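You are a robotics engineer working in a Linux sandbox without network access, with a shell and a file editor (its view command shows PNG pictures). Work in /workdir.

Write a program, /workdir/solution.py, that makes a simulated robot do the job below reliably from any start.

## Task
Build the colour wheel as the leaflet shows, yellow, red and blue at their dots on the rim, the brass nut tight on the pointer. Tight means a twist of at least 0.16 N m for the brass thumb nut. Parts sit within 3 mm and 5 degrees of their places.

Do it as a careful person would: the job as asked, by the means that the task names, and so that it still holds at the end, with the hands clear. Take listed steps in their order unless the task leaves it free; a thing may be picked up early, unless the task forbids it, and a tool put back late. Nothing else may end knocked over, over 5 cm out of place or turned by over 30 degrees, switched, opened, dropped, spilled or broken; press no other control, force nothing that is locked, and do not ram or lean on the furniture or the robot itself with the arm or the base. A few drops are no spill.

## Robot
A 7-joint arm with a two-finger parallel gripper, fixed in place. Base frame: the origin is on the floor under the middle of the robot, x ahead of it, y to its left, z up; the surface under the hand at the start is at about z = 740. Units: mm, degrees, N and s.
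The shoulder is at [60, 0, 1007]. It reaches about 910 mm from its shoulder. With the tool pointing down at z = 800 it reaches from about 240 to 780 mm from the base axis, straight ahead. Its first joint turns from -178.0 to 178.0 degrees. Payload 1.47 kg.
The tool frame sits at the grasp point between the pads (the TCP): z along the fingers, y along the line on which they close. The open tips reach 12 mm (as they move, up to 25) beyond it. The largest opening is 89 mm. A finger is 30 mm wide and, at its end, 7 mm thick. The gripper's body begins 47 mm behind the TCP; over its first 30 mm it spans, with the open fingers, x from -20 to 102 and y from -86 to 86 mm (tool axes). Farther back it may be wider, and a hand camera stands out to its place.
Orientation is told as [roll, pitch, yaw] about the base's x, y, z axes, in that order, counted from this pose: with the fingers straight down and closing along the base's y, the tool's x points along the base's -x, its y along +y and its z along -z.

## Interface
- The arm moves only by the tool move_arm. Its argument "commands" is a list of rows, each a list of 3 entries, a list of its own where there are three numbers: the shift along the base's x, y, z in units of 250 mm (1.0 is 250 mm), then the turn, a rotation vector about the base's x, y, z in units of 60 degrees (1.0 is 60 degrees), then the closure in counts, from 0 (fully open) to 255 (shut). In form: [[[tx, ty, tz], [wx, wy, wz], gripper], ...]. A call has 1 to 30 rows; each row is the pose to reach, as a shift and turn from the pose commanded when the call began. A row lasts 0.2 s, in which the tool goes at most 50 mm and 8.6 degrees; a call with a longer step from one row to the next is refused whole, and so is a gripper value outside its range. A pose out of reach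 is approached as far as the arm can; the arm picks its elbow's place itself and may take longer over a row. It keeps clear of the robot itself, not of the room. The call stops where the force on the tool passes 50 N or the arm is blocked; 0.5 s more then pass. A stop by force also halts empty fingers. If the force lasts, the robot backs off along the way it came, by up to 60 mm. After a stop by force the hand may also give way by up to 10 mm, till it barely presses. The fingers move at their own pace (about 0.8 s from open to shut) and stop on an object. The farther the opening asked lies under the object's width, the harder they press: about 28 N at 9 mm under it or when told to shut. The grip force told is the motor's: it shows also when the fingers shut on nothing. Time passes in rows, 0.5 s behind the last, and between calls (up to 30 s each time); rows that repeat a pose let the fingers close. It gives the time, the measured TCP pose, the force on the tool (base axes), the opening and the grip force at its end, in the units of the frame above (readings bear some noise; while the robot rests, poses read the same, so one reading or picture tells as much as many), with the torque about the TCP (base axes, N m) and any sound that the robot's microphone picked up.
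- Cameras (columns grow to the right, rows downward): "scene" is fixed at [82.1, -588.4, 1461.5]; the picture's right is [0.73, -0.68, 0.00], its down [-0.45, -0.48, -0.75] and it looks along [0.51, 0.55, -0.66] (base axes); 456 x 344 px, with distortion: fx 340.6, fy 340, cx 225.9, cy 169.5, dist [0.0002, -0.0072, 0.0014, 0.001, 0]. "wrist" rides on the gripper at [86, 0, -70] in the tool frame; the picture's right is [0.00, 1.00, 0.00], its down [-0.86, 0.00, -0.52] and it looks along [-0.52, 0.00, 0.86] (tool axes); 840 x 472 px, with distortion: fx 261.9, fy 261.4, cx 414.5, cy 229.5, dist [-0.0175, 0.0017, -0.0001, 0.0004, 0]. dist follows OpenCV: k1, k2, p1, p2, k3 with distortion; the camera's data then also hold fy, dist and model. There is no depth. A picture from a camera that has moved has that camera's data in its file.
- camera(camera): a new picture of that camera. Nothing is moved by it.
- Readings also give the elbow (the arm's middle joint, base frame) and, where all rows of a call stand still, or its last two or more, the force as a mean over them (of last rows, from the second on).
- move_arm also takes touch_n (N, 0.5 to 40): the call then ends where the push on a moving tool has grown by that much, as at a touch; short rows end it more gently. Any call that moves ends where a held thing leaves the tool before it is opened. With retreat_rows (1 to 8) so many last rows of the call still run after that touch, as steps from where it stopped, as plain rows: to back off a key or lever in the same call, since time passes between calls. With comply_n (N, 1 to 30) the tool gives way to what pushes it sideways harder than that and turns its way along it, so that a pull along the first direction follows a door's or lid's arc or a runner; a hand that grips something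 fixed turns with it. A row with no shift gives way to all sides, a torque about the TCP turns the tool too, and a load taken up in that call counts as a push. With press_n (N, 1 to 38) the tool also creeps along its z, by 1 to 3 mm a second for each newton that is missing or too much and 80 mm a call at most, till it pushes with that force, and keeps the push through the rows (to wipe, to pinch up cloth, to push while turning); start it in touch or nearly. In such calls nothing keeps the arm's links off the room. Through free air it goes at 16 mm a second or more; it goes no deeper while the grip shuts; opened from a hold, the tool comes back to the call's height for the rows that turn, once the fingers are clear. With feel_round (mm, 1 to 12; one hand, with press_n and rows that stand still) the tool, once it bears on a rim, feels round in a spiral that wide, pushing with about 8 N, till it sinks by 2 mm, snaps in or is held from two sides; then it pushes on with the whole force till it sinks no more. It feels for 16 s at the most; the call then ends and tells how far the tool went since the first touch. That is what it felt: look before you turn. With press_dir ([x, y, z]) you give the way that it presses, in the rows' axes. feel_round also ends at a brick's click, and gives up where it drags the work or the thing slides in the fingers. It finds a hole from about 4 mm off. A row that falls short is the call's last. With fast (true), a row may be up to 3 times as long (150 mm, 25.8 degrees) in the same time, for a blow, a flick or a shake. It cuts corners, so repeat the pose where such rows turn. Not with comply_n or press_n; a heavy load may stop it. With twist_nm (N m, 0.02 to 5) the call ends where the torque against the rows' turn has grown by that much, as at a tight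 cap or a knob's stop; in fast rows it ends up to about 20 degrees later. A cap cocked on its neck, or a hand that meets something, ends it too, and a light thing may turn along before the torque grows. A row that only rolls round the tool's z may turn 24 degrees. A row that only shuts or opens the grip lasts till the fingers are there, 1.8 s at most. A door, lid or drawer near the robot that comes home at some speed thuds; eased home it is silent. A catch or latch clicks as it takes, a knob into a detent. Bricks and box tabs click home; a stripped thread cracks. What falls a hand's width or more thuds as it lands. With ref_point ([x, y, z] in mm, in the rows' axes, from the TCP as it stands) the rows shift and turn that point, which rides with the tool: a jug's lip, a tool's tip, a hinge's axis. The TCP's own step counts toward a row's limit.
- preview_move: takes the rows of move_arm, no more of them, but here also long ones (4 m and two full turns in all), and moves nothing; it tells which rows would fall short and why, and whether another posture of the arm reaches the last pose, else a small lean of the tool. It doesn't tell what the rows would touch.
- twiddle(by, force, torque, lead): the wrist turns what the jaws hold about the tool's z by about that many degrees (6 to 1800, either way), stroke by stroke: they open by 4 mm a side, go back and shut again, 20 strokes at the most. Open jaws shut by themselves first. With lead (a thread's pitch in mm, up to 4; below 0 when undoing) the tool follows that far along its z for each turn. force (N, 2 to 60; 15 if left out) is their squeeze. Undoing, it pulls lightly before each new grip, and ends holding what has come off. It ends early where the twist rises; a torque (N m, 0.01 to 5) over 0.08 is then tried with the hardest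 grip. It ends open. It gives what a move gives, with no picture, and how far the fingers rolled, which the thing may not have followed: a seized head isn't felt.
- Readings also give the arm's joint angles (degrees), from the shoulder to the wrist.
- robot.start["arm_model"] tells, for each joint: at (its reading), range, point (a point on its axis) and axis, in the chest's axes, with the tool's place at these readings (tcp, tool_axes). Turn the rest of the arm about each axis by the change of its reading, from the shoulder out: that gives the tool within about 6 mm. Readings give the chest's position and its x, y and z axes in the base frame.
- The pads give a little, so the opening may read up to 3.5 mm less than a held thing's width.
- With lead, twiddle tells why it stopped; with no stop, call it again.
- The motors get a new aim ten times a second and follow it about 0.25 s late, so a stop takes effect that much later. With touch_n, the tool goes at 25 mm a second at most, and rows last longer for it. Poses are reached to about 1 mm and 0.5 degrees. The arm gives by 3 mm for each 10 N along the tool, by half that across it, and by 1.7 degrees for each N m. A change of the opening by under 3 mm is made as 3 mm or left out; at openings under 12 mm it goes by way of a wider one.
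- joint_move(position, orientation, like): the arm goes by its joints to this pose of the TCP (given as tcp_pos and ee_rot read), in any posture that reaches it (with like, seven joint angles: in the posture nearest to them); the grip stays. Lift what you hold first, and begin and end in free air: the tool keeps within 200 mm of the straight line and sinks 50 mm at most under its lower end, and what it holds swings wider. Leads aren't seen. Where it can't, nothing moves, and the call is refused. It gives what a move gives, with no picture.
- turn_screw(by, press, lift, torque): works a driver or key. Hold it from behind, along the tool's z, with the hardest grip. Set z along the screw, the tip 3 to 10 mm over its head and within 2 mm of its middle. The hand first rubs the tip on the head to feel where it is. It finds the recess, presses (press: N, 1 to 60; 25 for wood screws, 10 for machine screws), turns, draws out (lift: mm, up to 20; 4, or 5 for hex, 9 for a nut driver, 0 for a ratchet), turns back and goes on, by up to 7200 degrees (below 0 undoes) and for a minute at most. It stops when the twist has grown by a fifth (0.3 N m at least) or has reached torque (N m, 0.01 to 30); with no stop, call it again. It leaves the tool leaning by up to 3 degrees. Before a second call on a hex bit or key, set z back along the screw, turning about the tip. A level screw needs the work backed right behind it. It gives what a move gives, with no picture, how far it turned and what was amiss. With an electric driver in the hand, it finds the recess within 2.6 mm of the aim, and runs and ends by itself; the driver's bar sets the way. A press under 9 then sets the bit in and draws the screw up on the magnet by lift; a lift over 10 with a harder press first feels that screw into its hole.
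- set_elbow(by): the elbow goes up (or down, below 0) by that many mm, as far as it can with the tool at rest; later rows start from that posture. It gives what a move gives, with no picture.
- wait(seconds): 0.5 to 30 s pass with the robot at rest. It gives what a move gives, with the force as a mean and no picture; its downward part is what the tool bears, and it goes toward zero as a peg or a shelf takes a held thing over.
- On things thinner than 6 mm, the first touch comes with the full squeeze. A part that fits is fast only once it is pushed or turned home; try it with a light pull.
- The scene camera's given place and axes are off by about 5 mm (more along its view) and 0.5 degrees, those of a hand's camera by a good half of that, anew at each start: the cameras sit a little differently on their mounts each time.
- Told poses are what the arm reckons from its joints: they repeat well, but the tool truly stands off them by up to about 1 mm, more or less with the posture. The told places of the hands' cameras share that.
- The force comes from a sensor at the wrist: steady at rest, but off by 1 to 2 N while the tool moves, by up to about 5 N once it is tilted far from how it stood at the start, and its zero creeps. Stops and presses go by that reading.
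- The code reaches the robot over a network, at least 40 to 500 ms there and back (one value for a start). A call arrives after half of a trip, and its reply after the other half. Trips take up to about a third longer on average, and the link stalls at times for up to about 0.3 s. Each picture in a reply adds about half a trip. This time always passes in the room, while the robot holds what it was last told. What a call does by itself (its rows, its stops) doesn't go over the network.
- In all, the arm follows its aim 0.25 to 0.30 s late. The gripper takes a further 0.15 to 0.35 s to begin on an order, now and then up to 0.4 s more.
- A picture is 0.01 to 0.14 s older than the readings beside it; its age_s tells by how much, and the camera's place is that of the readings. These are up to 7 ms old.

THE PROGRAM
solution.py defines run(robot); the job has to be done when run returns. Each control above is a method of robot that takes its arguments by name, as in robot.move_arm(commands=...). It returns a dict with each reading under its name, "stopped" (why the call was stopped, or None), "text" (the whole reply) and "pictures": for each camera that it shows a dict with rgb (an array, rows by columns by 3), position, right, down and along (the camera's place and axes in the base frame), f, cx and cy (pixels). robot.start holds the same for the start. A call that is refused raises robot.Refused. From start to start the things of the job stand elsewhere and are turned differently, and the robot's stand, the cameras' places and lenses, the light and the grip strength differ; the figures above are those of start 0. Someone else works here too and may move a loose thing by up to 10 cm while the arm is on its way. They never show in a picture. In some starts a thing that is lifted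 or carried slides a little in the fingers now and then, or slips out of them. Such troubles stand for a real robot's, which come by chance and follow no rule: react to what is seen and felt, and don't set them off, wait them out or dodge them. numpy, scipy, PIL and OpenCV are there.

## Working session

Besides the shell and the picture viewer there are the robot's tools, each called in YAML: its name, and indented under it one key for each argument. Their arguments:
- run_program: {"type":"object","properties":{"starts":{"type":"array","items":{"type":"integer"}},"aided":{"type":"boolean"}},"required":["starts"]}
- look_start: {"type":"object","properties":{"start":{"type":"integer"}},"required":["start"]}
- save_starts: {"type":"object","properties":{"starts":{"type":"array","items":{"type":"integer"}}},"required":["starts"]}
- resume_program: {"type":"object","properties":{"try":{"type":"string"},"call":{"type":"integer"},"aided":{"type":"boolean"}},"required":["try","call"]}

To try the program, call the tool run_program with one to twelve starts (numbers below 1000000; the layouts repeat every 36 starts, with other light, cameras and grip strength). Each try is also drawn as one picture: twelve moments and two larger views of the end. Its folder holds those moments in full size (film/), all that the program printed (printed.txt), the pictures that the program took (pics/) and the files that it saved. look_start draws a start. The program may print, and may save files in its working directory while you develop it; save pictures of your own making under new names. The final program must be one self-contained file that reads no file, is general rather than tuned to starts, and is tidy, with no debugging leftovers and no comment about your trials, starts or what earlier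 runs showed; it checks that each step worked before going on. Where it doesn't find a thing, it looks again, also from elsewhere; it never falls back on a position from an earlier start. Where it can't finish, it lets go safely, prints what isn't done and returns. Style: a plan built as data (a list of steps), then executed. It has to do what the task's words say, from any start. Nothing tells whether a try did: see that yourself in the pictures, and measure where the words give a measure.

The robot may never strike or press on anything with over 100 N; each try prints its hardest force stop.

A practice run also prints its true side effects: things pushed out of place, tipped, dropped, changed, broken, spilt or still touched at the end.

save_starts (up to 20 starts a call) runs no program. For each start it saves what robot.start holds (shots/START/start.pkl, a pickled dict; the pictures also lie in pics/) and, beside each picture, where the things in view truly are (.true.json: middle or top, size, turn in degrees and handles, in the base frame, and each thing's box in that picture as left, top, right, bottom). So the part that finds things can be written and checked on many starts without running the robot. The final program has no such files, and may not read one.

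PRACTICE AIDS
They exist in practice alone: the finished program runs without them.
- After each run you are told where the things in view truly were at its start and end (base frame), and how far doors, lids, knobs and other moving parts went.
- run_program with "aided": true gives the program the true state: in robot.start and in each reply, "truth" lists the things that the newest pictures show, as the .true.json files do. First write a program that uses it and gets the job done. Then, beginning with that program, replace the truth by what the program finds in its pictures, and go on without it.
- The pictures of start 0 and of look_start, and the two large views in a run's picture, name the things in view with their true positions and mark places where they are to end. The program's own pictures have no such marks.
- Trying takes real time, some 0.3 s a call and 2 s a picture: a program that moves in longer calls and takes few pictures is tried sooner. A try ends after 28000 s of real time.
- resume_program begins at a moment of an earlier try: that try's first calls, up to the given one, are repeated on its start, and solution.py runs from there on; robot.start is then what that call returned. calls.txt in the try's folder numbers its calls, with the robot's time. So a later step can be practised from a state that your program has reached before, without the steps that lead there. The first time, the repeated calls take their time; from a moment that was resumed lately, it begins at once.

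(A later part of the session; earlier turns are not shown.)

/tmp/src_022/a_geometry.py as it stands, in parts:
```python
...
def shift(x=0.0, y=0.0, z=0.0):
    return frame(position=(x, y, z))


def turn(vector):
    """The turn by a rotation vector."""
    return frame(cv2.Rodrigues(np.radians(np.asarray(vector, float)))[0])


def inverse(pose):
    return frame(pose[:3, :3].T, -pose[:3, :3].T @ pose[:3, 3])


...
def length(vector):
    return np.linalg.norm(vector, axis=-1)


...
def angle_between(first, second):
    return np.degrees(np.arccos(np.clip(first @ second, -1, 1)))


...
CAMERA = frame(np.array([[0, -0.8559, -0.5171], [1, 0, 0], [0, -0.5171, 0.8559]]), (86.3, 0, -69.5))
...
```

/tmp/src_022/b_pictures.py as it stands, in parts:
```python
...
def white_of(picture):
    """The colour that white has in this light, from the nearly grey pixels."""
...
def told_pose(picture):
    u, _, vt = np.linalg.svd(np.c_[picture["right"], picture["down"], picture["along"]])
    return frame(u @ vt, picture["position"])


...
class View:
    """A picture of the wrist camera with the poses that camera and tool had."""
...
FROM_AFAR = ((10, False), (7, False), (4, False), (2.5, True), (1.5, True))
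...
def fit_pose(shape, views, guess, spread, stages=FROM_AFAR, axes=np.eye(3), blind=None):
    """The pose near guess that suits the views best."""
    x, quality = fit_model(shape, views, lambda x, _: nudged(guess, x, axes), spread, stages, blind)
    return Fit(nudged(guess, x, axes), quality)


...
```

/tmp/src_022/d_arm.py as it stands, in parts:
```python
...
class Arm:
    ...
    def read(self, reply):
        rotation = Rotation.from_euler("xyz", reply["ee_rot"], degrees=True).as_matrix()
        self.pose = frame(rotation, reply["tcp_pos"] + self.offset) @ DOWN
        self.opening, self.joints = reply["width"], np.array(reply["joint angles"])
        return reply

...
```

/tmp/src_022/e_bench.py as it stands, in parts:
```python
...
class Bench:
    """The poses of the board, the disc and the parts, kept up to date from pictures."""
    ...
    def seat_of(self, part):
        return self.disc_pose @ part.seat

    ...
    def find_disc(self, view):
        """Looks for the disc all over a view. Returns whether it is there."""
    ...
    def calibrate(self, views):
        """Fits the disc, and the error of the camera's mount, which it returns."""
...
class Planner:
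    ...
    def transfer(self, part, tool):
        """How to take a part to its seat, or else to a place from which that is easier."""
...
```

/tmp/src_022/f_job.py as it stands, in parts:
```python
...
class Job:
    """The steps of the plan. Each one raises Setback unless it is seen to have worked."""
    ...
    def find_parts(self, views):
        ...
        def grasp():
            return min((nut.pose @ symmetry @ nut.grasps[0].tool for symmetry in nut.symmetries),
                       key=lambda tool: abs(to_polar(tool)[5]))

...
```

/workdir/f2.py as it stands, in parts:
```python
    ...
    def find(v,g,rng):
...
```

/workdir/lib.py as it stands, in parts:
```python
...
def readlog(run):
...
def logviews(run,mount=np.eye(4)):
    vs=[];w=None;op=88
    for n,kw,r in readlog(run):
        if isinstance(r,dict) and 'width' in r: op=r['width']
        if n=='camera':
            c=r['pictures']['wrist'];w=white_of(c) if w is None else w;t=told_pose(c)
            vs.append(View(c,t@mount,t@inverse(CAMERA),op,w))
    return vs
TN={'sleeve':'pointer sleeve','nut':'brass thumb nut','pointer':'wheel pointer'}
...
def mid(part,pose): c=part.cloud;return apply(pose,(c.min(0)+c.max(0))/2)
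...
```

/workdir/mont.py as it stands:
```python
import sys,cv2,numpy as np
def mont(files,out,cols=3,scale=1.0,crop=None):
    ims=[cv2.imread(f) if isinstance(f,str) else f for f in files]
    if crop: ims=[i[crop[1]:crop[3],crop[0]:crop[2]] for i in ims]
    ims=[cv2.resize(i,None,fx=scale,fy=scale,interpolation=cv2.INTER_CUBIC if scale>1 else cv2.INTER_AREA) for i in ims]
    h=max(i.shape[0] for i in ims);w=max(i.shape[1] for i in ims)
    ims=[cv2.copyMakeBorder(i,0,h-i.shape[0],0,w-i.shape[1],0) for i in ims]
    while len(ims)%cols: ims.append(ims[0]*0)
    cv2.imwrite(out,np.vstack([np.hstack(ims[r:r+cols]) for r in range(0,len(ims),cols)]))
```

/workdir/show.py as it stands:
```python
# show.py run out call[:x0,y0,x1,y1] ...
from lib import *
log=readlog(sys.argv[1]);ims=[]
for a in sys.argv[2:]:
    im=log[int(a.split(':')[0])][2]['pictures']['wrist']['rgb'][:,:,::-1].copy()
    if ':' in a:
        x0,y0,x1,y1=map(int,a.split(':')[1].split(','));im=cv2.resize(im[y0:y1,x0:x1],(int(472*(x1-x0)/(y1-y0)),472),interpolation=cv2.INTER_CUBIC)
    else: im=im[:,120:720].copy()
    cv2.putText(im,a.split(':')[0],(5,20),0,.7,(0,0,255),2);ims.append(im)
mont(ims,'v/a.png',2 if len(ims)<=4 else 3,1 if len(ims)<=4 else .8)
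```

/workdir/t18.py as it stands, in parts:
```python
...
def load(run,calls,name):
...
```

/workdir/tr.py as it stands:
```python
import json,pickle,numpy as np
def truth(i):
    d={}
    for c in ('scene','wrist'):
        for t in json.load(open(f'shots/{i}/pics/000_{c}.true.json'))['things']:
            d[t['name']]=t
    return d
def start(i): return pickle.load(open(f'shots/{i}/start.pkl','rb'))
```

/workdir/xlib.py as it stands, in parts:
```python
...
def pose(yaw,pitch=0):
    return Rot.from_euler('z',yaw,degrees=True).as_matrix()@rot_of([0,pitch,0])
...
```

View /workdir/v/a.png

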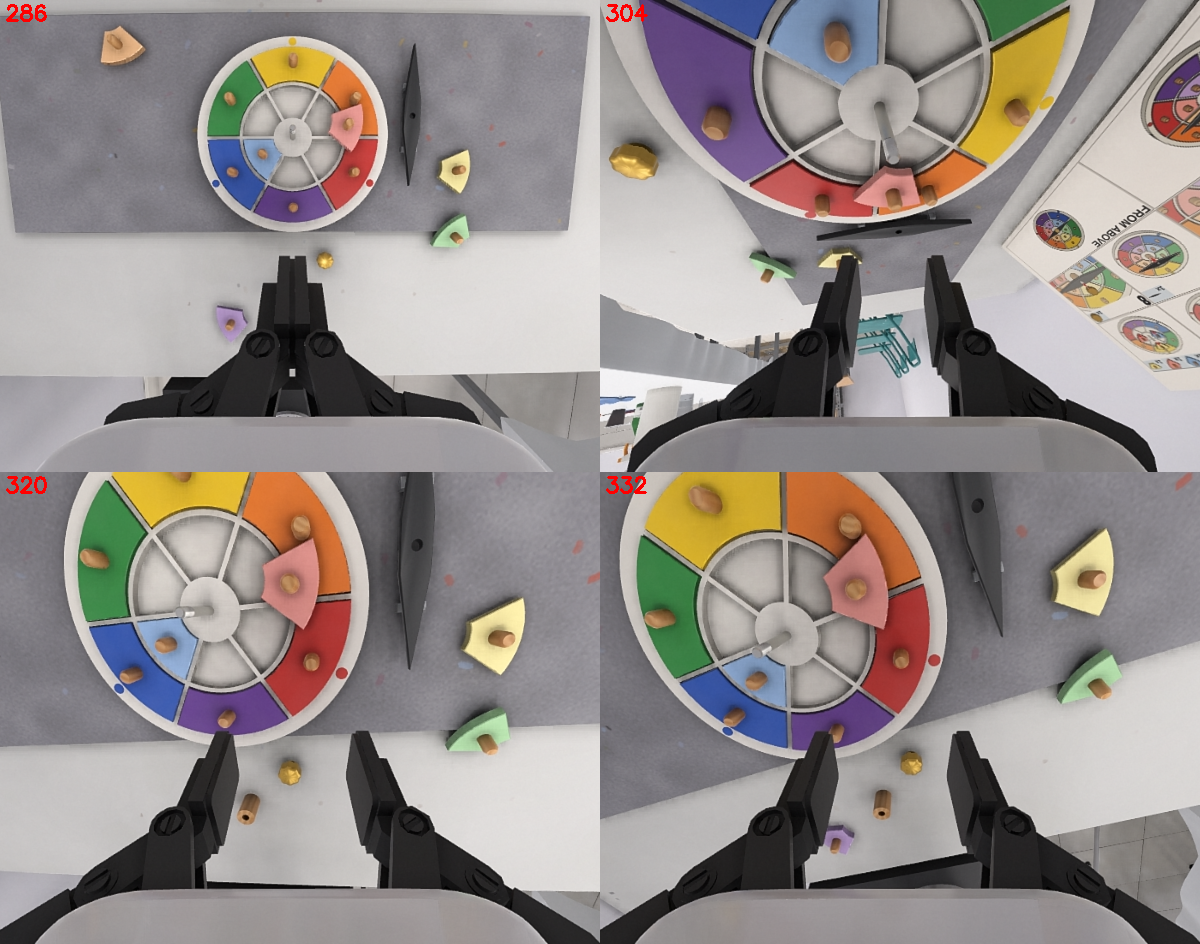

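```bash
cd /workdir && grep -H "seated? pointer" runs/0{16,17,18,19,20,21,22}*/trace.txt | cut -c1-140; python - <<'E'
from lib import *
log=readlog('022_start15')
for k in (695,714,716,760,766,780,783,790,793):
    t={x['name']:x for x in log[k][2].get('truth') or []}
    print(k,[(n,t[n].get('turn_deg',t[n])) for n in ('wheel pointer',) if n in t])
E
```

```text
runs/016_start0/trace.txt:  seated? pointer [ 0.    0.   -0.47 -0.96 -0.51  0.11] 0.92 rise 1.3
runs/016_start0/trace.txt:  seated? pointer [ 0.   -0.   -0.19 -0.08  0.01 -0.06] 0.85 rise 0.2
runs/016_start10/trace.txt:  seated? pointer [ 0.    0.01 -0.42 -0.56 -0.15  0.21] 0.89 rise 0.7
runs/016_start10/trace.txt:  seated? pointer [0.   0.   0.16 0.04 0.   0.07] 0.88 rise 0.2
runs/016_start3/trace.txt:  seated? pointer [-0.   -0.08  0.16  2.22 -0.3  -0.37] 0.84 rise 0.7
runs/016_start3/trace.txt:  seated? pointer [-0.   -0.   -1.22  0.19  0.01 -0.5 ] 0.91 rise 1.3
runs/016_start7/trace.txt:  seated? pointer [ 0.    0.08 -0.64 -2.76 -0.03 -0.24] 0.8 rise 1.2
runs/016_start7/trace.txt:  seated? pointer [ 0.    0.01  2.57  3.22 -0.25 -0.05] 0.8 rise 3.3
runs/016_start8/trace.txt:  seated? pointer [ 0.   -0.08 -0.41  2.65 -0.14 -0.12] 0.8 rise 1.0
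runs/016_start8/trace.txt:  seated? pointer [-0.   -0.   -1.47  0.06  0.   -0.23] 0.9 rise 1.5
runs/016_start9/trace.txt:  seated? pointer [ 0.   -0.08  0.14  2.24  0.51  0.04] 0.78 rise 1.0
runs/016_start9/trace.txt:  seated? pointer [ 0.   -0.   -0.62  0.11  0.01 -0.26] 0.88 rise 0.7
runs/020_start0/trace.txt:  seated? pointer [ 0.   -0.07  0.15  3.66 -0.97 -0.26] 0.82 rise 1.8
runs/020_start0/trace.txt:  seated? pointer [-0.   -0.   -1.45  0.06 -0.02 -0.21] 0.86 rise 1.5
runs/021_start11/trace.txt:  seated? pointer [ 0.    0.   -1.5   0.13 -0.01  0.63] 0.2 rise 1.5
runs/021_start11/trace.txt:  seated? pointer [ 0.    0.   -1.12  0.42 -0.71  0.29] 0.25 rise 2.3
runs/021_start11/trace.txt:  seated? pointer [-0.    0.   -0.24  0.37  0.74 -0.42] 0.21 rise 1.5
runs/021_start11/trace.txt:  seated? pointer [ 0.    0.   -1.6   0.21 -0.01  1.02] 0.18 rise 1.7
runs/021_start11/trace.txt:  seated? pointer [ 0.    0.   -0.79 -0.03 -0.57  0.35] 0.19 rise 1.7
runs/021_start11/trace.txt:  seated? pointer [ 0.    0.01 -1.08 -0.4   0.91 -0.9 ] 0.19 rise 2.6
runs/021_start11/trace.txt:  seated? pointer [ 0.01  0.01 -7.38  0.28 -0.03  0.96] 0.18 rise 7.4
runs/021_start11/trace.txt:  seated? pointer [ 0.    0.   -0.3  -0.31 -0.41  0.25] 0.23 rise 1.0
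runs/021_start11/trace.txt:  seated? pointer [-0.    0.    0.08  0.27  0.74 -0.64] 0.21 rise 1.3
runs/021_start11/trace.txt:  seated? pointer [ 0.    0.   -1.2  -0.02  0.   -0.4 ] 0.22 rise 1.2
runs/021_start11/trace.txt:  seated? pointer [ 0.    0.   -0.48  0.16 -0.51  0.35] 0.25 rise 1.3
runs/021_start11/trace.txt:  seated? pointer [-0.   -0.    0.59  0.43  0.73 -0.27] 0.22 rise 1.8
runs/021_start11/trace.txt:  seated? pointer [-0.   -0.    0.22 -0.04 -0.01  0.48] 0.16 rise 0.2
runs/021_start11/trace.txt:  seated? pointer [ 0.    0.   -0.49  0.07 -0.46  0.37] 0.22 rise 1.3
runs/021_start11/trace.txt:  seated? pointer [-0.    0.   -0.06 -0.24  0.62 -0.48] 0.17 rise 1.1
runs/021_start11/trace.txt:  seated? pointer [ 0.    0.01 -4.08  0.19 -0.01  0.19] 0.17 rise 4.1
runs/021_start11/trace.txt:  seated? pointer [ 0.    0.   -0.58  0.07 -0.38  0.42] 0.23 rise 1.2
runs/021_start11/trace.txt:  seated? pointer [-0.    0.    0.15 -0.17  0.75 -0.56] 0.22 rise 1.4
runs/021_start13/trace.txt:  seated? pointer [-0.   -0.08 -0.49  2.22 -0.03 -0.35] 0.76 rise 1.0
runs/021_start14/trace.txt:  seated? pointer [-0.   -0.   -3.49  0.03 -0.02  1.63] 0.0 rise 3.5
runs/021_start14/trace.txt:  seated? pointer [-0.    0.01 -2.47 -0.72 -0.55  0.7 ] 0.25 rise 3.4
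runs/021_start14/trace.txt:  seated? pointer [-0.    0.   -1.16 -0.16  0.36  2.42] 0.19 rise 1.8
runs/021_start14/trace.txt:  seated? pointer [0.   0.   0.94 0.   0.   0.35] 0.15 rise 0.9
runs/021_start14/trace.txt:  seated? pointer [-0.    0.01 -1.28 -0.43 -0.22  0.63] 0.25 rise 1.6
runs/021_start14/trace.txt:  seated? pointer [-0.    0.   -1.4  -0.22  0.56  1.68] 0.18 rise 2.4
runs/021_start14/trace.txt:  seated? pointer [-0.   -0.   -1.02  0.06 -0.01  1.03] 0.12 rise 1.0
runs/021_start14/trace.txt:  seated? pointer [-0.    0.01 -1.27 -0.7  -0.18  0.54] 0.23 rise 1.6
runs/021_start14/trace.txt:  seated? pointer [-0.    0.   -0.09 -0.    0.41  0.47] 0.21 rise 0.8
runs/021_start14/trace.txt:  seated? pointer [ 0.    0.    0.37  0.05 -0.01  1.11] 0.14 rise 0.4
runs/021_start14/trace.txt:  seated? pointer [-0.    0.01 -1.89 -0.55 -0.33  0.45] 0.24 rise 2.4
runs/021_start14/trace.txt:  seated? pointer [-0.   -0.   -0.85  0.11  0.79  2.45] 0.19 rise 2.2
runs/021_start14/trace.txt:  seated? pointer [-0.   -0.   -0.17 -0.02  0.01 -0.73] 0.1 rise 0.2
runs/021_start14/trace.txt:  seated? pointer [-0.    0.01 -1.02 -0.51 -0.04  0.67] 0.23 rise 1.1
runs/021_start14/trace.txt:  seated? pointer [-0.    0.   -1.8  -0.27  0.71  1.92] 0.19 rise 3.0
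runs/022_start11/trace.txt:  seated? pointer [ 0.   -0.   -0.16  0.1  -0.19  0.38] 0.89 rise 0.5
runs/022_start11/trace.txt:  seated? pointer [-0.    0.    0.53 -0.07  0.    0.18] 0.85 rise 0.5
runs/022_start12/trace.txt:  seated? pointer [-0.   -0.07 -2.    3.52 -0.57 -0.19] 0.78 rise 3.0
runs/022_start12/trace.txt:  seated? pointer [-0.   -0.   -1.6   0.11  0.01 -0.44] 0.92 rise 1.6
runs/022_start13/trace.txt:  seated? pointer [-0.   -0.08 -0.76  2.54  0.09 -0.24] 0.78 rise 1.3
runs/022_start13/trace.txt:  seated? pointer [ 0.    0.   -1.86  0.22  0.01 -0.42] 0.89 rise 1.9
runs/022_start14/trace.txt:  seated? pointer [ 0.01  0.    2.68 -0.06  0.01 -0.48] 0.12 rise 2.7
runs/022_start14/trace.txt:  seated? pointer [ 0.   -0.   -0.13  0.27 -0.37  0.42] 0.16 rise 0.8
runs/022_start14/trace.txt:  seated? pointer [-0.    0.   -0.82 -0.16  0.43 -0.56] 0.23 rise 1.6
runs/022_start14/trace.txt:  seated? pointer [-0.   -0.08 -0.63  2.53 -0.05  0.58] 0.84 rise 1.2
runs/022_start14/trace.txt:  seated? pointer [-0.   -0.   -0.97  0.18  0.01  0.41] 0.91 rise 1.0
runs/022_start15/trace.txt:  seated? pointer [-0.   -0.07 -1.79  2.74 -0.57  0.23] 0.86 rise 2.8
runs/022_start15/trace.txt:  seated? pointer [-0.   -0.   -1.14  0.17 -0.07  4.18] 0.84 rise 1.3
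runs/022_start16/trace.txt:  seated? pointer [ 0.   -0.07 -0.47  2.09 -0.25 -0.06] 0.82 rise 1.0
runs/022_start16/trace.txt:  seated? pointer [ 0.    0.   -0.52  0.8  -1.19 -0.52] 0.85 rise 2.5
695 [('wheel pointer', {'name': 'wheel pointer', 'centre': [575.0, 90.0, 805.0], 'size': [200.0, 24.0, 8.0], 'yaw': 90.0, 'tilt': 0, 'foot_top_z': [801.0, 809.0]})]
714 [('wheel pointer', {'name': 'wheel pointer', 'centre': [575.0, 90.0, 805.0], 'size': [200.0, 24.0, 8.0], 'yaw': 94.0, 'tilt': 0, 'foot_top_z': [801.0, 809.0]})]
716 [('wheel pointer', {'name': 'wheel pointer', 'centre': [575.0, 90.0, 805.0], 'size': [200.0, 24.0, 8.0], 'yaw': 94.0, 'tilt': 0, 'foot_top_z': [801.0, 809.0]})]
760 [('wheel pointer', {'name': 'wheel pointer', 'centre': [575.0, 90.0, 805.0], 'size': [200.0, 24.0, 8.0], 'yaw': 94.0, 'tilt': 0, 'foot_top_z': [801.0, 809.0]})]
766 [('wheel pointer', {'name': 'wheel pointer', 'centre': [575.0, 90.0, 805.0], 'size': [200.0, 24.0, 8.0], 'yaw': 94.0, 'tilt': 0, 'foot_top_z': [801.0, 809.0]})]
780 [('wheel pointer', {'name': 'wheel pointer', 'centre': [575.0, 90.0, 805.0], 'size': [200.0, 24.0, 8.0], 'yaw': 94.0, 'tilt': 0, 'foot_top_z': [801.0, 809.0]})]
783 [('wheel pointer', {'name': 'wheel pointer', 'centre': [575.0, 90.0, 805.0], 'size': [200.0, 24.0, 8.0], 'yaw': 94.0, 'tilt': 0, 'foot_top_z': [801.0, 809.0]})]
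790 [('wheel pointer', {'name': 'wheel pointer', 'centre': [575.0, 89.0, 805.0], 'size': [200.0, 24.0, 8.0], 'yaw': 94.0, 'tilt': 0, 'foot_top_z': [801.0, 809.0]})]
793 [('wheel pointer', {'name': 'wheel pointer', 'centre': [575.0, 89.0, 805.0], 'size': [200.0, 24.0, 8.0], 'yaw': 94.0, 'tilt': 0, 'foot_top_z': [801.0, 809.0]})]grep: runs/017*/trace.txt: No such file or directory
grep: runs/018*/trace.txt: No such file or directory
```

```bash
cd /workdir && python - <<'E'
import glob,re,numpy as np
for f in sorted(glob.glob('runs/*/trace.txt')):
    L=open(f).read().split('\n')
    for i,l in enumerate(L):
        if l.startswith('SETBACK') and ('left the tool' in l or 'slipped' in l or 'shifted' in l):
            name=None
            for j in range(i,0,-1):
                m=re.match(r'  plan (.*?) (True|False)',L[j])
                if m: name=m.group(1);break
            before=next((L[j] for j in range(i,0,-1) if L[j].startswith('   fit '+name)),'')
            k=next((j for j in range(i,len(L)) if L[j].startswith('  plan '+name)),None)
            after=next((L[j] for j in range(k,i,-1) if L[j].startswith('   fit '+name)),'') if k else ''
            disc=next((L[j] for j in range(i,len(L)) if L[j].startswith('   disc')),'')
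            g=lambda s:np.array(s[s.find('[')+1:s.find(']')].split(),float) if '[' in s else np.zeros(5)
            b,a,d=g(before),g(after),g(disc)
            print(f[5:16],name,l[8:60],'moved',np.hypot(*(a-b)[:2]).round(),'r',np.hypot(*(a-d)[:2]).round(),'z',a[2],'tilt',a[4])
E
```

```text
011_start4/ nut the nut has shifted in the fingers moved 564.0 r 0.0 z 0.0 tilt 0.0
013_start3/ pale purple the pale purple has shifted in the fingers moved 19.0 r 424.0 z 749.95 tilt 0.66
013_start3/ pale purple the pale purple has shifted in the fingers moved 1.0 r 423.0 z 750.02 tilt 0.19
013_start3/ pale purple the pale purple has shifted in the fingers moved 1.0 r 423.0 z 750.25 tilt 0.36
013_start3/ pale purple the pale purple has shifted in the fingers moved 1.0 r 423.0 z 749.93 tilt 0.64
013_start3/ pale purple the pale purple has shifted in the fingers moved 1.0 r 424.0 z 750.23 tilt 0.14
013_start3/ pale purple the pale purple has shifted in the fingers moved 1.0 r 424.0 z 749.85 tilt 0.62
013_start3/ pale purple the pale purple has shifted in the fingers moved 1.0 r 423.0 z 750.46 tilt 0.24
013_start3/ pale purple a move ended early: stopped in row 19: the held thin moved 498.0 r 0.0 z 0.0 tilt 0.0
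013_start30 pale blue a move ended early: stopped in row 14: the held thin moved 96.0 r 311.0 z 750.44 tilt 0.92
013_start30 pale purple the pale purple has shifted in the fingers moved 8.0 r 274.0 z 759.87 tilt 1.67
013_start30 pale purple the pale purple has shifted in the fingers moved 0.0 r 274.0 z 759.97 tilt 0.83
013_start30 pale purple the pale purple has shifted in the fingers moved 1.0 r 274.0 z 759.51 tilt 2.07
014_start0/ large blue a move ended early: stopped in row 7: the held thing moved 433.0 r 68.0 z 789.69 tilt 27.94
016_start0/ large yellow a move ended early: stopped in row 20: the held thin moved 334.0 r 116.0 z 781.36 tilt 0.94
016_start0/ pale blue a move ended early: stopped in row 21: the held thin moved 131.0 r 94.0 z 784.45 tilt 0.72
016_start9/ large red a move ended early: stopped in row 5: the held thing moved 0.0 r 366.0 z 758.51 tilt 0.24
016_start9/ pointer a move ended early: stopped in row 5: the held thing moved 6.0 r 170.0 z 761.49 tilt 0.11
016_start9/ pointer a move ended early: stopped in row 17: the held thin moved 42.0 r 131.0 z 776.75 tilt 10.74
020_start0/ large blue a move ended early: stopped in row 4: the held thing moved 4.0 r 68.0 z 780.69 tilt 151.74
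021_start11 pale purple a move ended early: stopped in row 13: the held thin moved 115.0 r 313.0 z 749.46 tilt 0.48
021_start12 large orange a move ended early: stopped in row 13: the held thin moved 154.0 r 318.0 z 759.39 tilt 0.63
021_start13 pale blue a move ended early: stopped in row 16: the held thin moved 331.0 r 59.0 z 781.37 tilt 16.41
022_start13 large blue a move ended early: stopped in row 14: the held thin moved 75.0 r 293.0 z 758.62 tilt 0.25
022_start13 pale orange a move ended early: stopped in row 13: the held thin moved 86.0 r 222.0 z 758.82 tilt 1.87
022_start13 nut a move ended early: stopped in row 5: the held thing moved 11.0 r 236.0 z 760.61 tilt 90.0
022_start15 large blue a move ended early: stopped in row 6: the held thing moved 410.0 r 27.0 z 781.25 tilt 1.24
```

```bash
cd /workdir && cat t18.py; grep -n "look\|SETBACK\|DROP" runs/022_start15/trace.txt | sed -n '/DROP.*pale red/,/pale purple/p' | head -70 | tr '\n' ';' | cut -c1-2500; python show.py 022_start15 $(awk '/DROP.*pale red/{f=1} f&&/look/{n++; if(n==2)print $2}' runs/022_start15/trace.txt) $(awk '/DROP.*pointer/{f=1} f&&/look/{n++; if(n==2||n==4)print $2}' runs/022_start15/trace.txt) $(awk '/DROP.*pale orange/{f=1} f&&/look/{n++; if(n==2)print $2}' runs/022_start15/trace.txt)
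```

```text
# offline: survey + plan on the end state of a run
from lib import *
from tr import start
def load(run,calls,name):
    b,vs0,vs=views_at(run,calls)
    job=Job(type('R',(),{'start':start(0)}));job.bench=job.planner.bench=b
    order=list(SEGMENTS)+['sleeve','pointer','nut']
    for n in order[:order.index(name)]: b.parts[n].seated=True;b.parts[n].pose=b.seat_of(b.parts[n])
    for k in (1,0,2):
        if b.find_disc(vs[k]): break
    t=time.time();job.find_parts(vs[:3]);p=b.parts[name]
    print(run,name,'find',round(time.time()-t,1),None if p.pose is None else (pv(p.pose),mid(p,p.pose),angle_between(p.pose[:3,2],Z).round()),len(p.views))
    return job,b,vs,p
def plan(job,p,tool):
    for j in range(4):
        t=time.time()
        try: tr=job.planner.transfer(p,tool)
        except Setback as e: print('  ',e,round(time.time()-t,1));return
        print('  ',round(time.time()-t,1),tr.final,'w',round(tr.grasp.width,1),'c',round(tr.grasp.cost,1),to_polar(tr.pose@tr.grasp.tool).round(),to_polar(tr.goal@tr.grasp.tool).round(),tr.goal[:3,3].round(),angle_between(tr.goal[:3,2],Z).round())
        if tr.final: return
        g=tr.goal
        if 0.5<g[2,2]<0.9: g=shift(*g[:3,3])@turn(Z*heading(g[:3,0]))
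        p.pose=shift(z=-job.bench.heights(apply(g,p.cloud)).min())@g
def surveys(run):
    "call numbers of the survey triples"
    log=readlog(run);c=[k for k,(n,kw,r) in enumerate(log) if n=='camera' and r['pictures']['wrist']['position'][2]>1100]
    return [tuple(c[i:i+3]) for i in range(3,len(c)-2,3)]
if __name__=='__main__':
    for run,name in(('021_start11','pointer'),('021_start14','pointer'),('021_start12','pale blue'),('021_start13','nut')):
        ss=surveys(run)
        for calls in ss[-3:]:
            job,b,vs,p=load(run,calls,name)
        if p.pose is not None: plan(job,p,vs[-1].tool)
251:DROP on the way pale red [548.47  47.6  866.67];252:SETBACK dropped on purpose;254:   look 262;256:   look 266;257:   look 268;277:SETBACK there is no room to take hold of the pale red;278:   look 272;279:   look 274;281:   look 278;314:   look 282;316:SETBACK the pale red is no longer where it was seen;317:   look 287;318:   look 289;320:   look 293;353:   look 296;355:SETBACK the pale red is no longer where it was seen;356:   look 300;357:   look 302;359:   look 306;376:   look 310;378:SETBACK there is no room to take hold of the pale red;380:   look 316;382:   look 320;383:   look 322;403:SETBACK there is no room to take hold of the pale red;404:   look 326;405:   look 328;407:   look 332;425:SETBACK there is no room to take hold of the pale red;426:   look 336;428:   look 340;429:   look 342;448:   look 346;450:SETBACK there is no room to take hold of the pale red;452:   look 352;454:   look 356;455:   look 358;480:   look 362;483:   look 364;486:   look 367;490:   look 372;493:   look 374;498:   look 381;502:   look 384;505:   look 386;509:   look 393;514:   look 400;518:   look 403;521:   look 405;525:   look 411;530:   look 416;534:   look 419;537:   look 421;541:DROP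 on the way pale purple [524.67  89.1  867.07];
```

View /workdir/v/a.png

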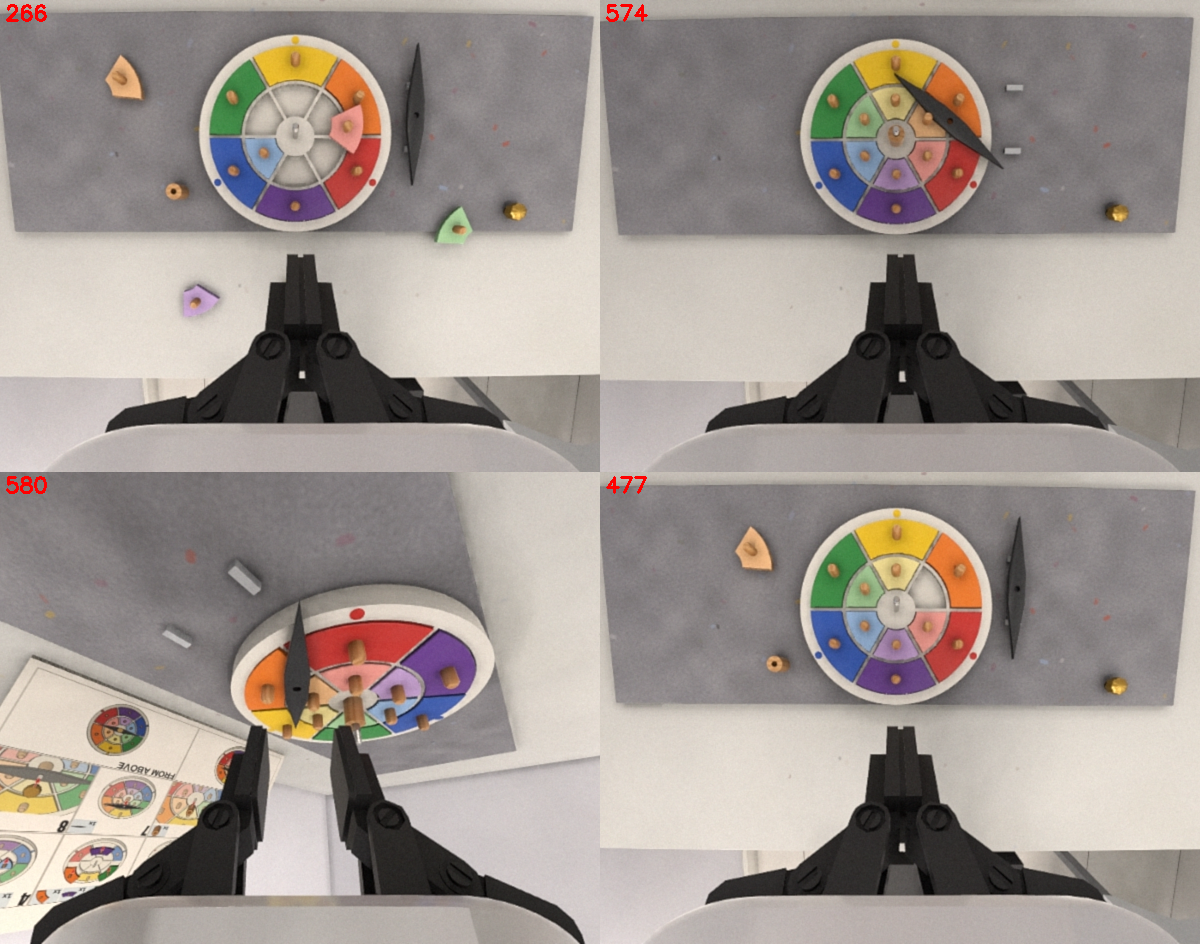

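```bash
cd /workdir && cat sub.py; cat > t19.py <<'E'
# offline: collect survey triples with loose parts on/near the disc (needs aided runs)
from lib import *
import os
out=[]
for run in sorted(os.listdir('runs')):
    if not os.path.exists(f'runs/{run}/trace.txt') or run[:3] not in sys.argv[1:]: continue
    log=readlog(run)
    c=[k for k,(n,kw,r) in enumerate(log) if n=='camera' and r['pictures']['wrist']['position'][2]>1100]
    triples=[tuple(c[i:i+3]) for i in range(3,len(c)-2,3)]
    if not triples: continue
    try:
        vs=logviews(run)[:5];b=Bench();b.find_disc(vs[0]);m=b.calibrate(vs)
    except Exception as e: print(run,e);continue
    w=white_of(next(r for n,_,r in log if n=='camera')['pictures']['wrist'])
    truth={}
    def tr_at(k):
        t={}
        for _,_,r in log[:k+1]:
            if isinstance(r,dict):
                for x in r.get('truth') or []: t[x['name']]=x
        return t
    d0=tr_at(c[2]).get('colour wheel disc')
    for t3 in triples:
        t=tr_at(t3[-1]);d=t['colour wheel disc']
        disc=shift(*(np.array(d['centre'])-d0['centre']))@b.disc_pose
        seated=[];loose={}
        for p in b.parts.values():
            x=t.get(TN.get(p.name,p.name+' segment'))
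            if x is None: continue
            rel=np.array(x['centre'])-d['centre']+Z*14
            seat=mid(p,turn(Z*0)@p.seat)
            if length(rel-seat)<5: seated.append(p.name)
            elif length(rel[:2])<185 and not (p.name=='pointer' and abs(rel[1]+173)<3 and abs(rel[0]-32)<3): loose[p.name]=(disc[:3,3]+rel,x)
        if loose:
            pics=[(log[k][2]['pictures']['wrist'],next(q['width'] for _,_,q in log[k::-1] if isinstance(q,dict) and 'width' in q)) for k in t3]
            out.append(dict(run=run,calls=t3,pics=pics,mount=m,white=w,disc=disc,board=b.board_pose,seated=seated,loose=loose))
    print(run,len(triples),len(out),flush=True)
old=pickle.load(open('ondisc.pkl','rb')) if os.path.exists('ondisc.pkl') else []
pickle.dump([o for o in old if o['run'][:3] not in sys.argv[1:]]+out,open('ondisc.pkl','wb'))
E
python t19.py 016 021 022
cat > t20.py <<'E'
# offline: find the loose parts on the disc in the collected triples
from lib import *
from tr import start
from multiprocessing import Pool
cv2.setNumThreads(1)
C=pickle.load(open('ondisc.pkl','rb'))
def setup(c):
    vs=[View(p,told_pose(p)@c['mount'],told_pose(p)@inverse(CAMERA),op,c['white']) for p,op in c['pics']]
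    job=Job(type('R',(),{'start':start(0)}));b=job.bench;b.disc_pose=c['disc'];b.board_pose=c['board']
    for n in c['seated']: b.parts[n].seated=True;b.parts[n].pose=b.seat_of(b.parts[n])
    any(b.find_disc(vs[k]) for k in (1,0,2))
    return job,b,vs
def one(i):
    c=C[i];job,b,vs=setup(c);t=time.time();job.find_parts(vs);t=time.time()-t;out=[]
    for n,(pos,x) in c['loose'].items():
        p=b.parts[n]
        if p.pose is None: out.append((False,f"{i} {c['run']} {c['calls'][1]} {n} NOT FOUND z{x['centre'][2]} tilt {x['tilt']}"));continue
        e=mid(p,p.pose)-pos;tilt=angle_between(p.pose[:3,2],Z)
        if n in('sleeve','pointer'): dt=min(tilt,180-tilt)-min(x['tilt'],180-x['tilt'])
        else: dt=tilt-x['tilt']
        ok=length(e)<6 and abs(dt)<12
        try: tr=job.planner.transfer(p,vs[-1].tool);pl=f'final {tr.final} cost {tr.grasp.cost:.1f}'
        except Setback as s: pl='NO ROOM'
        q=fit_pose(p,p.views,p.pose,[.01]*6,FROM_AFAR[-1:]).quality
        out.append((ok and pl!='NO ROOM',f"{i} {c['run']} {c['calls'][1]} {n} e {e.round(1)} tilt {tilt:.0f}/{x['tilt']} q {q:.2f} views {len(p.views)} {pl} t {t:.1f}"))
    return out
if __name__=='__main__':
    R=sum(Pool(2).map(one,range(len(C)),1),[])
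    for ok,s in R:
        if not ok or 'v' in sys.argv: print('  ' if ok else 'XX',s)
    print(sum(ok for ok,_ in R),'of',len(R))
E
OMP_NUM_THREADS=1 python t20.py v
```

```text
def sub(f,a,b,n=1):
    f='/workdir/src/'+f
    s=open(f).read();assert s.count(a)==n,(f,a,s.count(a));open(f,'w').write(s.replace(a,b))
016_start0 11 2
016_start3 3 2
016_start7 1 2
016_start8 1 2
016_start9 8 4
021_start11 17 15
021_start12 11 26
021_start13 23 41
021_start14 19 52
022_start11 9 55
022_start12 9 63
022_start13 13 66
022_start14 20 80
022_start15 25 99
022_start16 11 104
   0 016_start0 213 large yellow e [0.5 0.8 0.6] tilt 1/0 q 0.95 views 3 final True cost 0.0 t 4.8
   1 016_start0 333 pale blue e [0.8 0.3 0.6] tilt 1/0 q 0.81 views 3 final True cost 0.0 t 3.7
   2 016_start9 456 pointer e [0.1 0.1 0.7] tilt 0/0 q 0.87 views 3 final True cost 0.0 t 1.7
   3 016_start9 482 pointer e [ 0.7  0.4 -0.1] tilt 11/11 q 0.80 views 3 final True cost 0.0 t 1.0
   4 021_start11 202 large orange e [-0.2  0.2  0.5] tilt 2/3 q 0.88 views 3 final True cost 0.0 t 4.3
   5 021_start11 404 sleeve e [ 0.2 -0.   1. ] tilt 90/90 q 0.71 views 3 final False cost 2.4 t 1.6
   6 021_start11 485 pointer e [ 1.  2. -1.] tilt 84/84 q 0.64 views 3 final False cost 1.0 t 3.2
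   7 021_start11 509 pointer e [-0.3  0.6 -0.1] tilt 83/84 q 0.66 views 3 final False cost 1.0 t 2.4
   8 021_start11 517 pointer e [ 0.5  1.5 -0.3] tilt 84/84 q 0.65 views 3 final False cost 1.0 t 3.2
   9 021_start11 527 pointer e [ 2.   3.4 -1.8] tilt 84/84 q 0.69 views 3 final False cost 1.0 t 2.1
   10 021_start11 549 pointer e [-0.1  1.3 -0. ] tilt 84/84 q 0.69 views 3 final False cost 1.0 t 1.8
XX 11 021_start11 559 pointer e [-387.5  187.7  -20.9] tilt 48/84 q 0.73 views 3 final True cost 0.0 t 1.9
   12 021_start11 581 pointer e [-0.   0.5 -0.4] tilt 84/84 q 0.63 views 3 final False cost 1.0 t 3.4
   13 021_start11 603 pointer e [ 0.1  0.9 -0.5] tilt 84/84 q 0.67 views 3 final False cost 1.0 t 1.9
   14 021_start11 623 pointer e [ 0.9  2.3 -1.3] tilt 83/84 q 0.68 views 3 final False cost 1.0 t 2.3
   15 021_start12 77 sleeve e [ 0.2 -0.2  0.5] tilt 0/0 q 0.84 views 3 final True cost 0.0 t 4.5
   16 021_start12 153 sleeve e [ 0.5 -0.1  0.5] tilt 0/0 q 0.86 views 3 final True cost 0.0 t 3.5
   17 021_start12 197 pale blue e [ 0.1 -0.1 -0.4] tilt 145/143 q 0.96 views 3 final False cost 2.6 t 3.1
   17 021_start12 197 sleeve e [0.3 0.1 0.5] tilt 0/0 q 0.85 views 3 final True cost 0.0 t 3.1
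   18 021_start12 219 pale blue e [ 0.2 -0.4 -0.4] tilt 145/143 q 0.95 views 3 final False cost 2.6 t 3.2
   18 021_start12 219 sleeve e [ 0.2 -0.2  0.5] tilt 0/0 q 0.88 views 3 final True cost 0.0 t 3.2
   19 021_start12 243 pale blue e [ 0.2 -0.2 -0.3] tilt 145/143 q 0.95 views 3 final False cost 2.6 t 3.0
   19 021_start12 243 sleeve e [0.2 0.  0.5] tilt 0/0 q 0.82 views 3 final True cost 0.0 t 3.0
   20 021_start12 263 pale blue e [ 0.2 -0.1 -0.5] tilt 146/143 q 0.96 views 3 final False cost 2.9 t 3.3
   20 021_start12 263 sleeve e [0.3 0.1 0.5] tilt 0/0 q 0.82 views 3 final True cost 0.0 t 3.3
   21 021_start12 283 pale blue e [ 0.3 -0.3 -0.3] tilt 146/143 q 0.96 views 3 final False cost 2.6 t 4.5
   21 021_start12 283 sleeve e [ 0.3 -0.1  0.5] tilt 0/0 q 0.88 views 3 final True cost 0.0 t 4.5
   22 021_start12 305 pale blue e [ 0.3 -0.2 -0.6] tilt 145/143 q 0.94 views 3 final False cost 2.6 t 3.1
   22 021_start12 305 sleeve e [ 0.2 -0.1  0.5] tilt 0/0 q 0.82 views 3 final True cost 0.0 t 3.1
   23 021_start12 327 pale blue e [ 0.  -0.2 -0.1] tilt 145/143 q 0.94 views 3 final False cost 2.6 t 3.2
   23 021_start12 327 sleeve e [0.1 0.1 0.5] tilt 0/0 q 0.85 views 3 final True cost 0.0 t 3.2
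   24 021_start12 351 pale blue e [ 0.3 -0.2 -0.1] tilt 145/143 q 0.96 views 3 final False cost 2.6 t 5.6
   24 021_start12 351 sleeve e [ 0.4 -0.1  0.5] tilt 0/0 q 0.86 views 3 final True cost 0.0 t 5.6
   25 021_start12 373 pale blue e [ 0.2 -0.2 -0.2] tilt 145/143 q 0.93 views 3 final False cost 2.6 t 3.3
   25 021_start12 373 sleeve e [0.3 0.  0.5] tilt 0/0 q 0.80 views 3 final True cost 0.0 t 3.3
   26 021_start13 58 large red e [0.4 0.2 0.2] tilt 21/22 q 0.84 views 3 final True cost 0.0 t 5.2
   27 021_start13 237 pale blue e [ 0.7 -0.2  0.1] tilt 16/17 q 0.69 views 3 final True cost 0.0 t 3.7
   28 021_start13 313 pale red e [ 0.  -0.5  2.3] tilt 1/0 q 0.76 views 1 final True cost 0.0 t 8.1
   29 021_start13 355 pale yellow e [ 0.3 -0.2 -0.5] tilt 117/114 q 0.90 views 3 final False cost 0.0 t 5.2
XX 30 021_start13 501 pale orange e [-37.7 -51.6 -10.1] tilt 170/0 q 0.77 views 1 final False cost 2.9 t 7.9
   31 021_start13 515 pale orange e [-2.6 -1.2  4.7] tilt 10/0 q 0.64 views 1 final True cost 0.8 t 7.1
   32 021_start13 632 nut e [0.6 0.3 0.4] tilt 0/0 q 0.61 views 3 final False cost 1.0 t 0.7
   33 021_start13 648 nut e [0.8 0.6 0.4] tilt 0/0 q 0.63 views 3 final False cost 1.0 t 1.5
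   34 021_start13 659 nut e [ 0.5 -0.3  0.4] tilt 0/0 q 0.67 views 3 final False cost 1.0 t 0.8
XX 35 021_start13 671 nut e [-1.3  3.2 -9.3] tilt 2/0 q 0.82 views 1 NO ROOM t 5.8
XX 36 021_start13 684 nut e [ 2.1  3.8 -9.6] tilt 3/0 q 0.78 views 1 NO ROOM t 6.4
   37 021_start13 699 nut e [ 0.4 -0.4  0.4] tilt 0/0 q 0.62 views 3 final False cost 1.0 t 0.8
   38 021_start13 713 nut e [0.5 0.7 0.4] tilt 0/0 q 0.62 views 3 final False cost 1.0 t 2.3
XX 39 021_start13 735 nut e [ 1.3  3.8 -5.2] tilt 90/0 q 0.73 views 1 NO ROOM t 6.8
   40 021_start13 749 nut e [0.4 0.4 0.4] tilt 0/0 q 0.66 views 3 final False cost 1.0 t 0.8
   41 021_start14 38 large blue e [ 0.1 -0.1  1. ] tilt 0/0 q 0.95 views 3 final True cost 0.0 t 5.0
   42 021_start14 345 pale red e [-0.5 -0.7  0.7] tilt 10/11 q 0.92 views 3 final True cost 0.0 t 2.9
   43 021_start14 539 pointer e [-0.4 -1.7 -1.4] tilt 89/90 q 0.77 views 3 final False cost 0.0 t 1.6
   44 021_start14 563 pointer e [ 0.3 -0.5 -1.7] tilt 91/90 q 0.80 views 3 final False cost 0.0 t 1.5
   45 021_start14 571 pointer e [-0.1 -1.1 -1.4] tilt 89/90 q 0.79 views 3 final False cost 0.0 t 1.5
   46 021_start14 591 pointer e [-0.7 -2.  -1.3] tilt 90/90 q 0.77 views 3 final False cost 0.0 t 1.5
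   47 021_start14 611 pointer e [ 0.3 -0.5 -1.9] tilt 91/90 q 0.79 views 3 final False cost 0.0 t 1.6
   48 021_start14 621 pointer e [-0.6 -2.5 -1.8] tilt 91/90 q 0.78 views 3 final False cost 0.0 t 1.4
   49 021_start14 631 pointer e [-0.5 -1.9 -1.9] tilt 90/90 q 0.78 views 3 final False cost 0.0 t 1.5
   50 021_start14 653 pointer e [ 0.1 -0.6 -2. ] tilt 90/90 q 0.82 views 3 final False cost 0.0 t 1.5
   51 021_start14 663 pointer e [ 0.7  2.9 -1.2] tilt 89/90 q 0.76 views 3 final False cost 0.0 t 0.7
   52 022_start11 147 large purple e [ 0.1 -0.5 -0.3] tilt 3/3 q 0.90 views 3 final True cost 0.0 t 3.5
   53 022_start11 307 pale purple e [-0.1  0.3  1.2] tilt 1/0 q 0.90 views 3 final True cost 0.0 t 2.2
   54 022_start11 441 sleeve e [-0.2 -0.   0.5] tilt 0/0 q 0.79 views 3 final False cost 2.4 t 1.8
   55 022_start12 39 large blue e [ 0.5 -0.5  0.5] tilt 0/0 q 0.97 views 3 final True cost 0.0 t 4.9
   55 022_start12 39 sleeve e [0.2 0.1 0.5] tilt 0/0 q 0.86 views 3 final True cost 0.0 t 4.9
   56 022_start12 84 large red e [-0.   0.4  0.7] tilt 0/1 q 0.90 views 3 final True cost 0.0 t 4.6
   56 022_start12 84 sleeve e [0.3 0.1 0.5] tilt 0/0 q 0.85 views 3 final True cost 0.0 t 4.6
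   57 022_start12 135 sleeve e [ 0.3 -0.1  0.5] tilt 0/0 q 0.86 views 3 final True cost 0.0 t 4.4
   58 022_start12 161 large yellow e [-0.1 -0.4  0.6] tilt 1/1 q 0.92 views 3 final True cost 0.0 t 4.4
   58 022_start12 161 sleeve e [ 0.1 -0.1  0.5] tilt 0/0 q 0.83 views 3 final True cost 0.0 t 4.4
   59 022_start12 342 pale purple e [-0.3 -0.2 -0.2] tilt 165/163 q 0.93 views 3 final False cost 2.9 t 2.1
   59 022_start12 342 sleeve e [ 0.2 -0.   0.5] tilt 0/0 q 0.86 views 3 final True cost 0.0 t 2.1
   60 022_start12 373 sleeve e [-0.   0.2  0.5] tilt 0/0 q 0.85 views 3 final True cost 0.0 t 2.2
   61 022_start12 398 sleeve e [ 0.2 -0.   0.5] tilt 0/0 q 0.85 views 3 final True cost 0.0 t 2.0
   62 022_start12 486 pointer e [ 0.5 -0.3 -0. ] tilt 91/90 q 0.64 views 3 final False cost 0.0 t 1.7
   63 022_start13 78 large red e [ 0.8 -0.3  1.1] tilt 21/23 q 0.78 views 3 final True cost 0.0 t 7.2
   64 022_start13 474 sleeve e [0.5 0.4 0.3] tilt 0/0 q 0.88 views 3 final True cost 0.0 t 2.6
   65 022_start13 540 nut e [-0.6 -0.6  0.4] tilt 180/180 q 0.82 views 3 final False cost 9.6 t 0.8
   66 022_start14 55 large red e [-0.3 -0.   0.9] tilt 0/0 q 0.89 views 3 final True cost 0.0 t 4.3
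XX 67 022_start14 286 pale red e [  5.2  12.7 -22. ] tilt 3/0 q 0.67 views 1 NO ROOM t 7.8
XX 68 022_start14 296 pale red e [-76.   11.9  -9.5] tilt 148/0 q 0.72 views 1 final False cost 2.9 t 8.3
XX 69 022_start14 315 pale red e [-76.8   6.6 -13.7] tilt 152/0 q 0.86 views 1 final False cost 2.9 t 7.2
XX 70 022_start14 326 pale red e [-79.4   2.8 -17.4] tilt 157/0 q 0.65 views 3 final False cost 2.9 t 5.5
XX 71 022_start14 338 pale red e [  9.3  12.  -23.2] tilt 3/0 q 0.66 views 1 NO ROOM t 7.9
XX 72 022_start14 350 pale red e [-80.5   3.3 -22.7] tilt 169/0 q 0.58 views 3 NO ROOM t 5.8
XX 73 022_start14 358 pale red e [-79.2   2.7 -17.2] tilt 157/0 q 0.67 views 3 final False cost 2.9 t 5.9
XX 74 022_start14 374 pale red e [  9.6  14.  -23. ] tilt 3/0 q 0.69 views 1 NO ROOM t 7.5
   75 022_start14 386 pale red e [-0.2  0.   1. ] tilt 1/0 q 0.62 views 3 final True cost 0.0 t 4.7
   76 022_start14 504 pale orange e [-0.3 -0.3  0.8] tilt 0/0 q 0.91 views 3 final True cost 0.0 t 1.7
   77 022_start14 557 sleeve e [ 0.3 -0.   0.7] tilt 1/0 q 0.85 views 3 final True cost 0.0 t 2.0
   78 022_start14 601 pointer e [ 0.9  1.4 -0.2] tilt 82/81 q 0.67 views 3 final False cost 2.6 t 2.2
   79 022_start14 680 nut e [ 0.5 -0.   0.4] tilt 0/0 q 0.85 views 3 final True cost 0.0 t 0.7
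   80 022_start15 36 large blue e [0.3 0.  1.2] tilt 1/1 q 0.90 views 3 final True cost 0.0 t 5.1
   81 022_start15 185 large purple e [0.1 0.2 0.7] tilt 1/0 q 0.89 views 3 final True cost 0.0 t 3.9
XX 82 022_start15 266 pale red e [  5.8  12.2 -20.4] tilt 5/8 q 0.70 views 1 NO ROOM t 7.4
XX 83 022_start15 274 pale red e [ 0.4  3.3 -3.6] tilt 36/8 q 0.67 views 1 final True cost 0.8 t 9.0
XX 84 022_start15 289 pale red e [  3.3  -3.4 -16.5] tilt 151/8 q 0.72 views 1 final False cost 2.9 t 9.8
XX 85 022_start15 302 pale red e [-73.6  -1.  -16.5] tilt 156/8 q 0.63 views 3 final False cost 2.9 t 6.1
XX 86 022_start15 320 pale red e [  9.4  12.4 -22.8] tilt 6/8 q 0.71 views 1 NO ROOM t 7.5
XX 87 022_start15 328 pale red e [-74.5  -0.3 -22.2] tilt 168/8 q 0.58 views 3 NO ROOM t 7.1
XX 88 022_start15 340 pale red e [-73.3  -1.  -16.7] tilt 156/8 q 0.65 views 3 final False cost 2.9 t 7.5
XX 89 022_start15 356 pale red e [  2.1  -2.3 -14.9] tilt 148/8 q 0.65 views 1 final False cost 2.9 t 8.0
   90 022_start15 529 sleeve e [0.3 0.1 0.5] tilt 0/0 q 0.81 views 3 final True cost 0.0 t 1.9
XX 91 022_start15 574 pointer e [0.4 0.2 0.4] tilt 0/0 q 0.84 views 3 NO ROOM t 1.8
XX 92 022_start15 589 pointer e [0.2 0.2 0.7] tilt 1/0 q 0.84 views 3 NO ROOM t 1.5
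XX 93 022_start15 597 pointer e [0.3 0.1 0.3] tilt 0/0 q 0.80 views 3 NO ROOM t 1.7
   94 022_start15 609 pointer e [ 0.4 -0.1  0.5] tilt 2/0 q 0.80 views 3 final False cost 2.6 t 1.8
   95 022_start15 630 pointer e [-0.5 -0.1  0.1] tilt 1/0 q 0.81 views 3 final False cost 2.6 t 1.6
XX 96 022_start15 638 pointer e [-0.3  0.1  0. ] tilt 0/0 q 0.84 views 3 NO ROOM t 1.7
   97 022_start15 650 pointer e [-0.4  0.3  0.5] tilt 1/0 q 0.84 views 3 final False cost 2.6 t 1.8
   98 022_start15 716 nut e [ 0.5 -0.   0.6] tilt 91/90 q 0.82 views 3 final False cost 2.6 t 3.1
   99 022_start16 268 pale red e [ 0.3  0.3 -0.2] tilt 2/4 q 0.73 views 3 final True cost 0.0 t 3.5
   100 022_start16 309 pale yellow e [-0.2  0.1  0.5] tilt 11/12 q 0.92 views 3 final True cost 0.0 t 2.1
   101 022_start16 442 sleeve e [-0.4  0.1  0.5] tilt 0/0 q 0.84 views 3 final True cost 0.0 t 1.8
   102 022_start16 491 pointer e [ 0.1  0.1 -0.4] tilt 67/116 q 0.67 views 3 final False cost 1.0 t 1.4
   103 022_start16 557 nut e [ 0.1 -0.3 -0.2] tilt 3/0 q 0.75 views 3 final True cost 0.0 t 3.5
92 of 117
```

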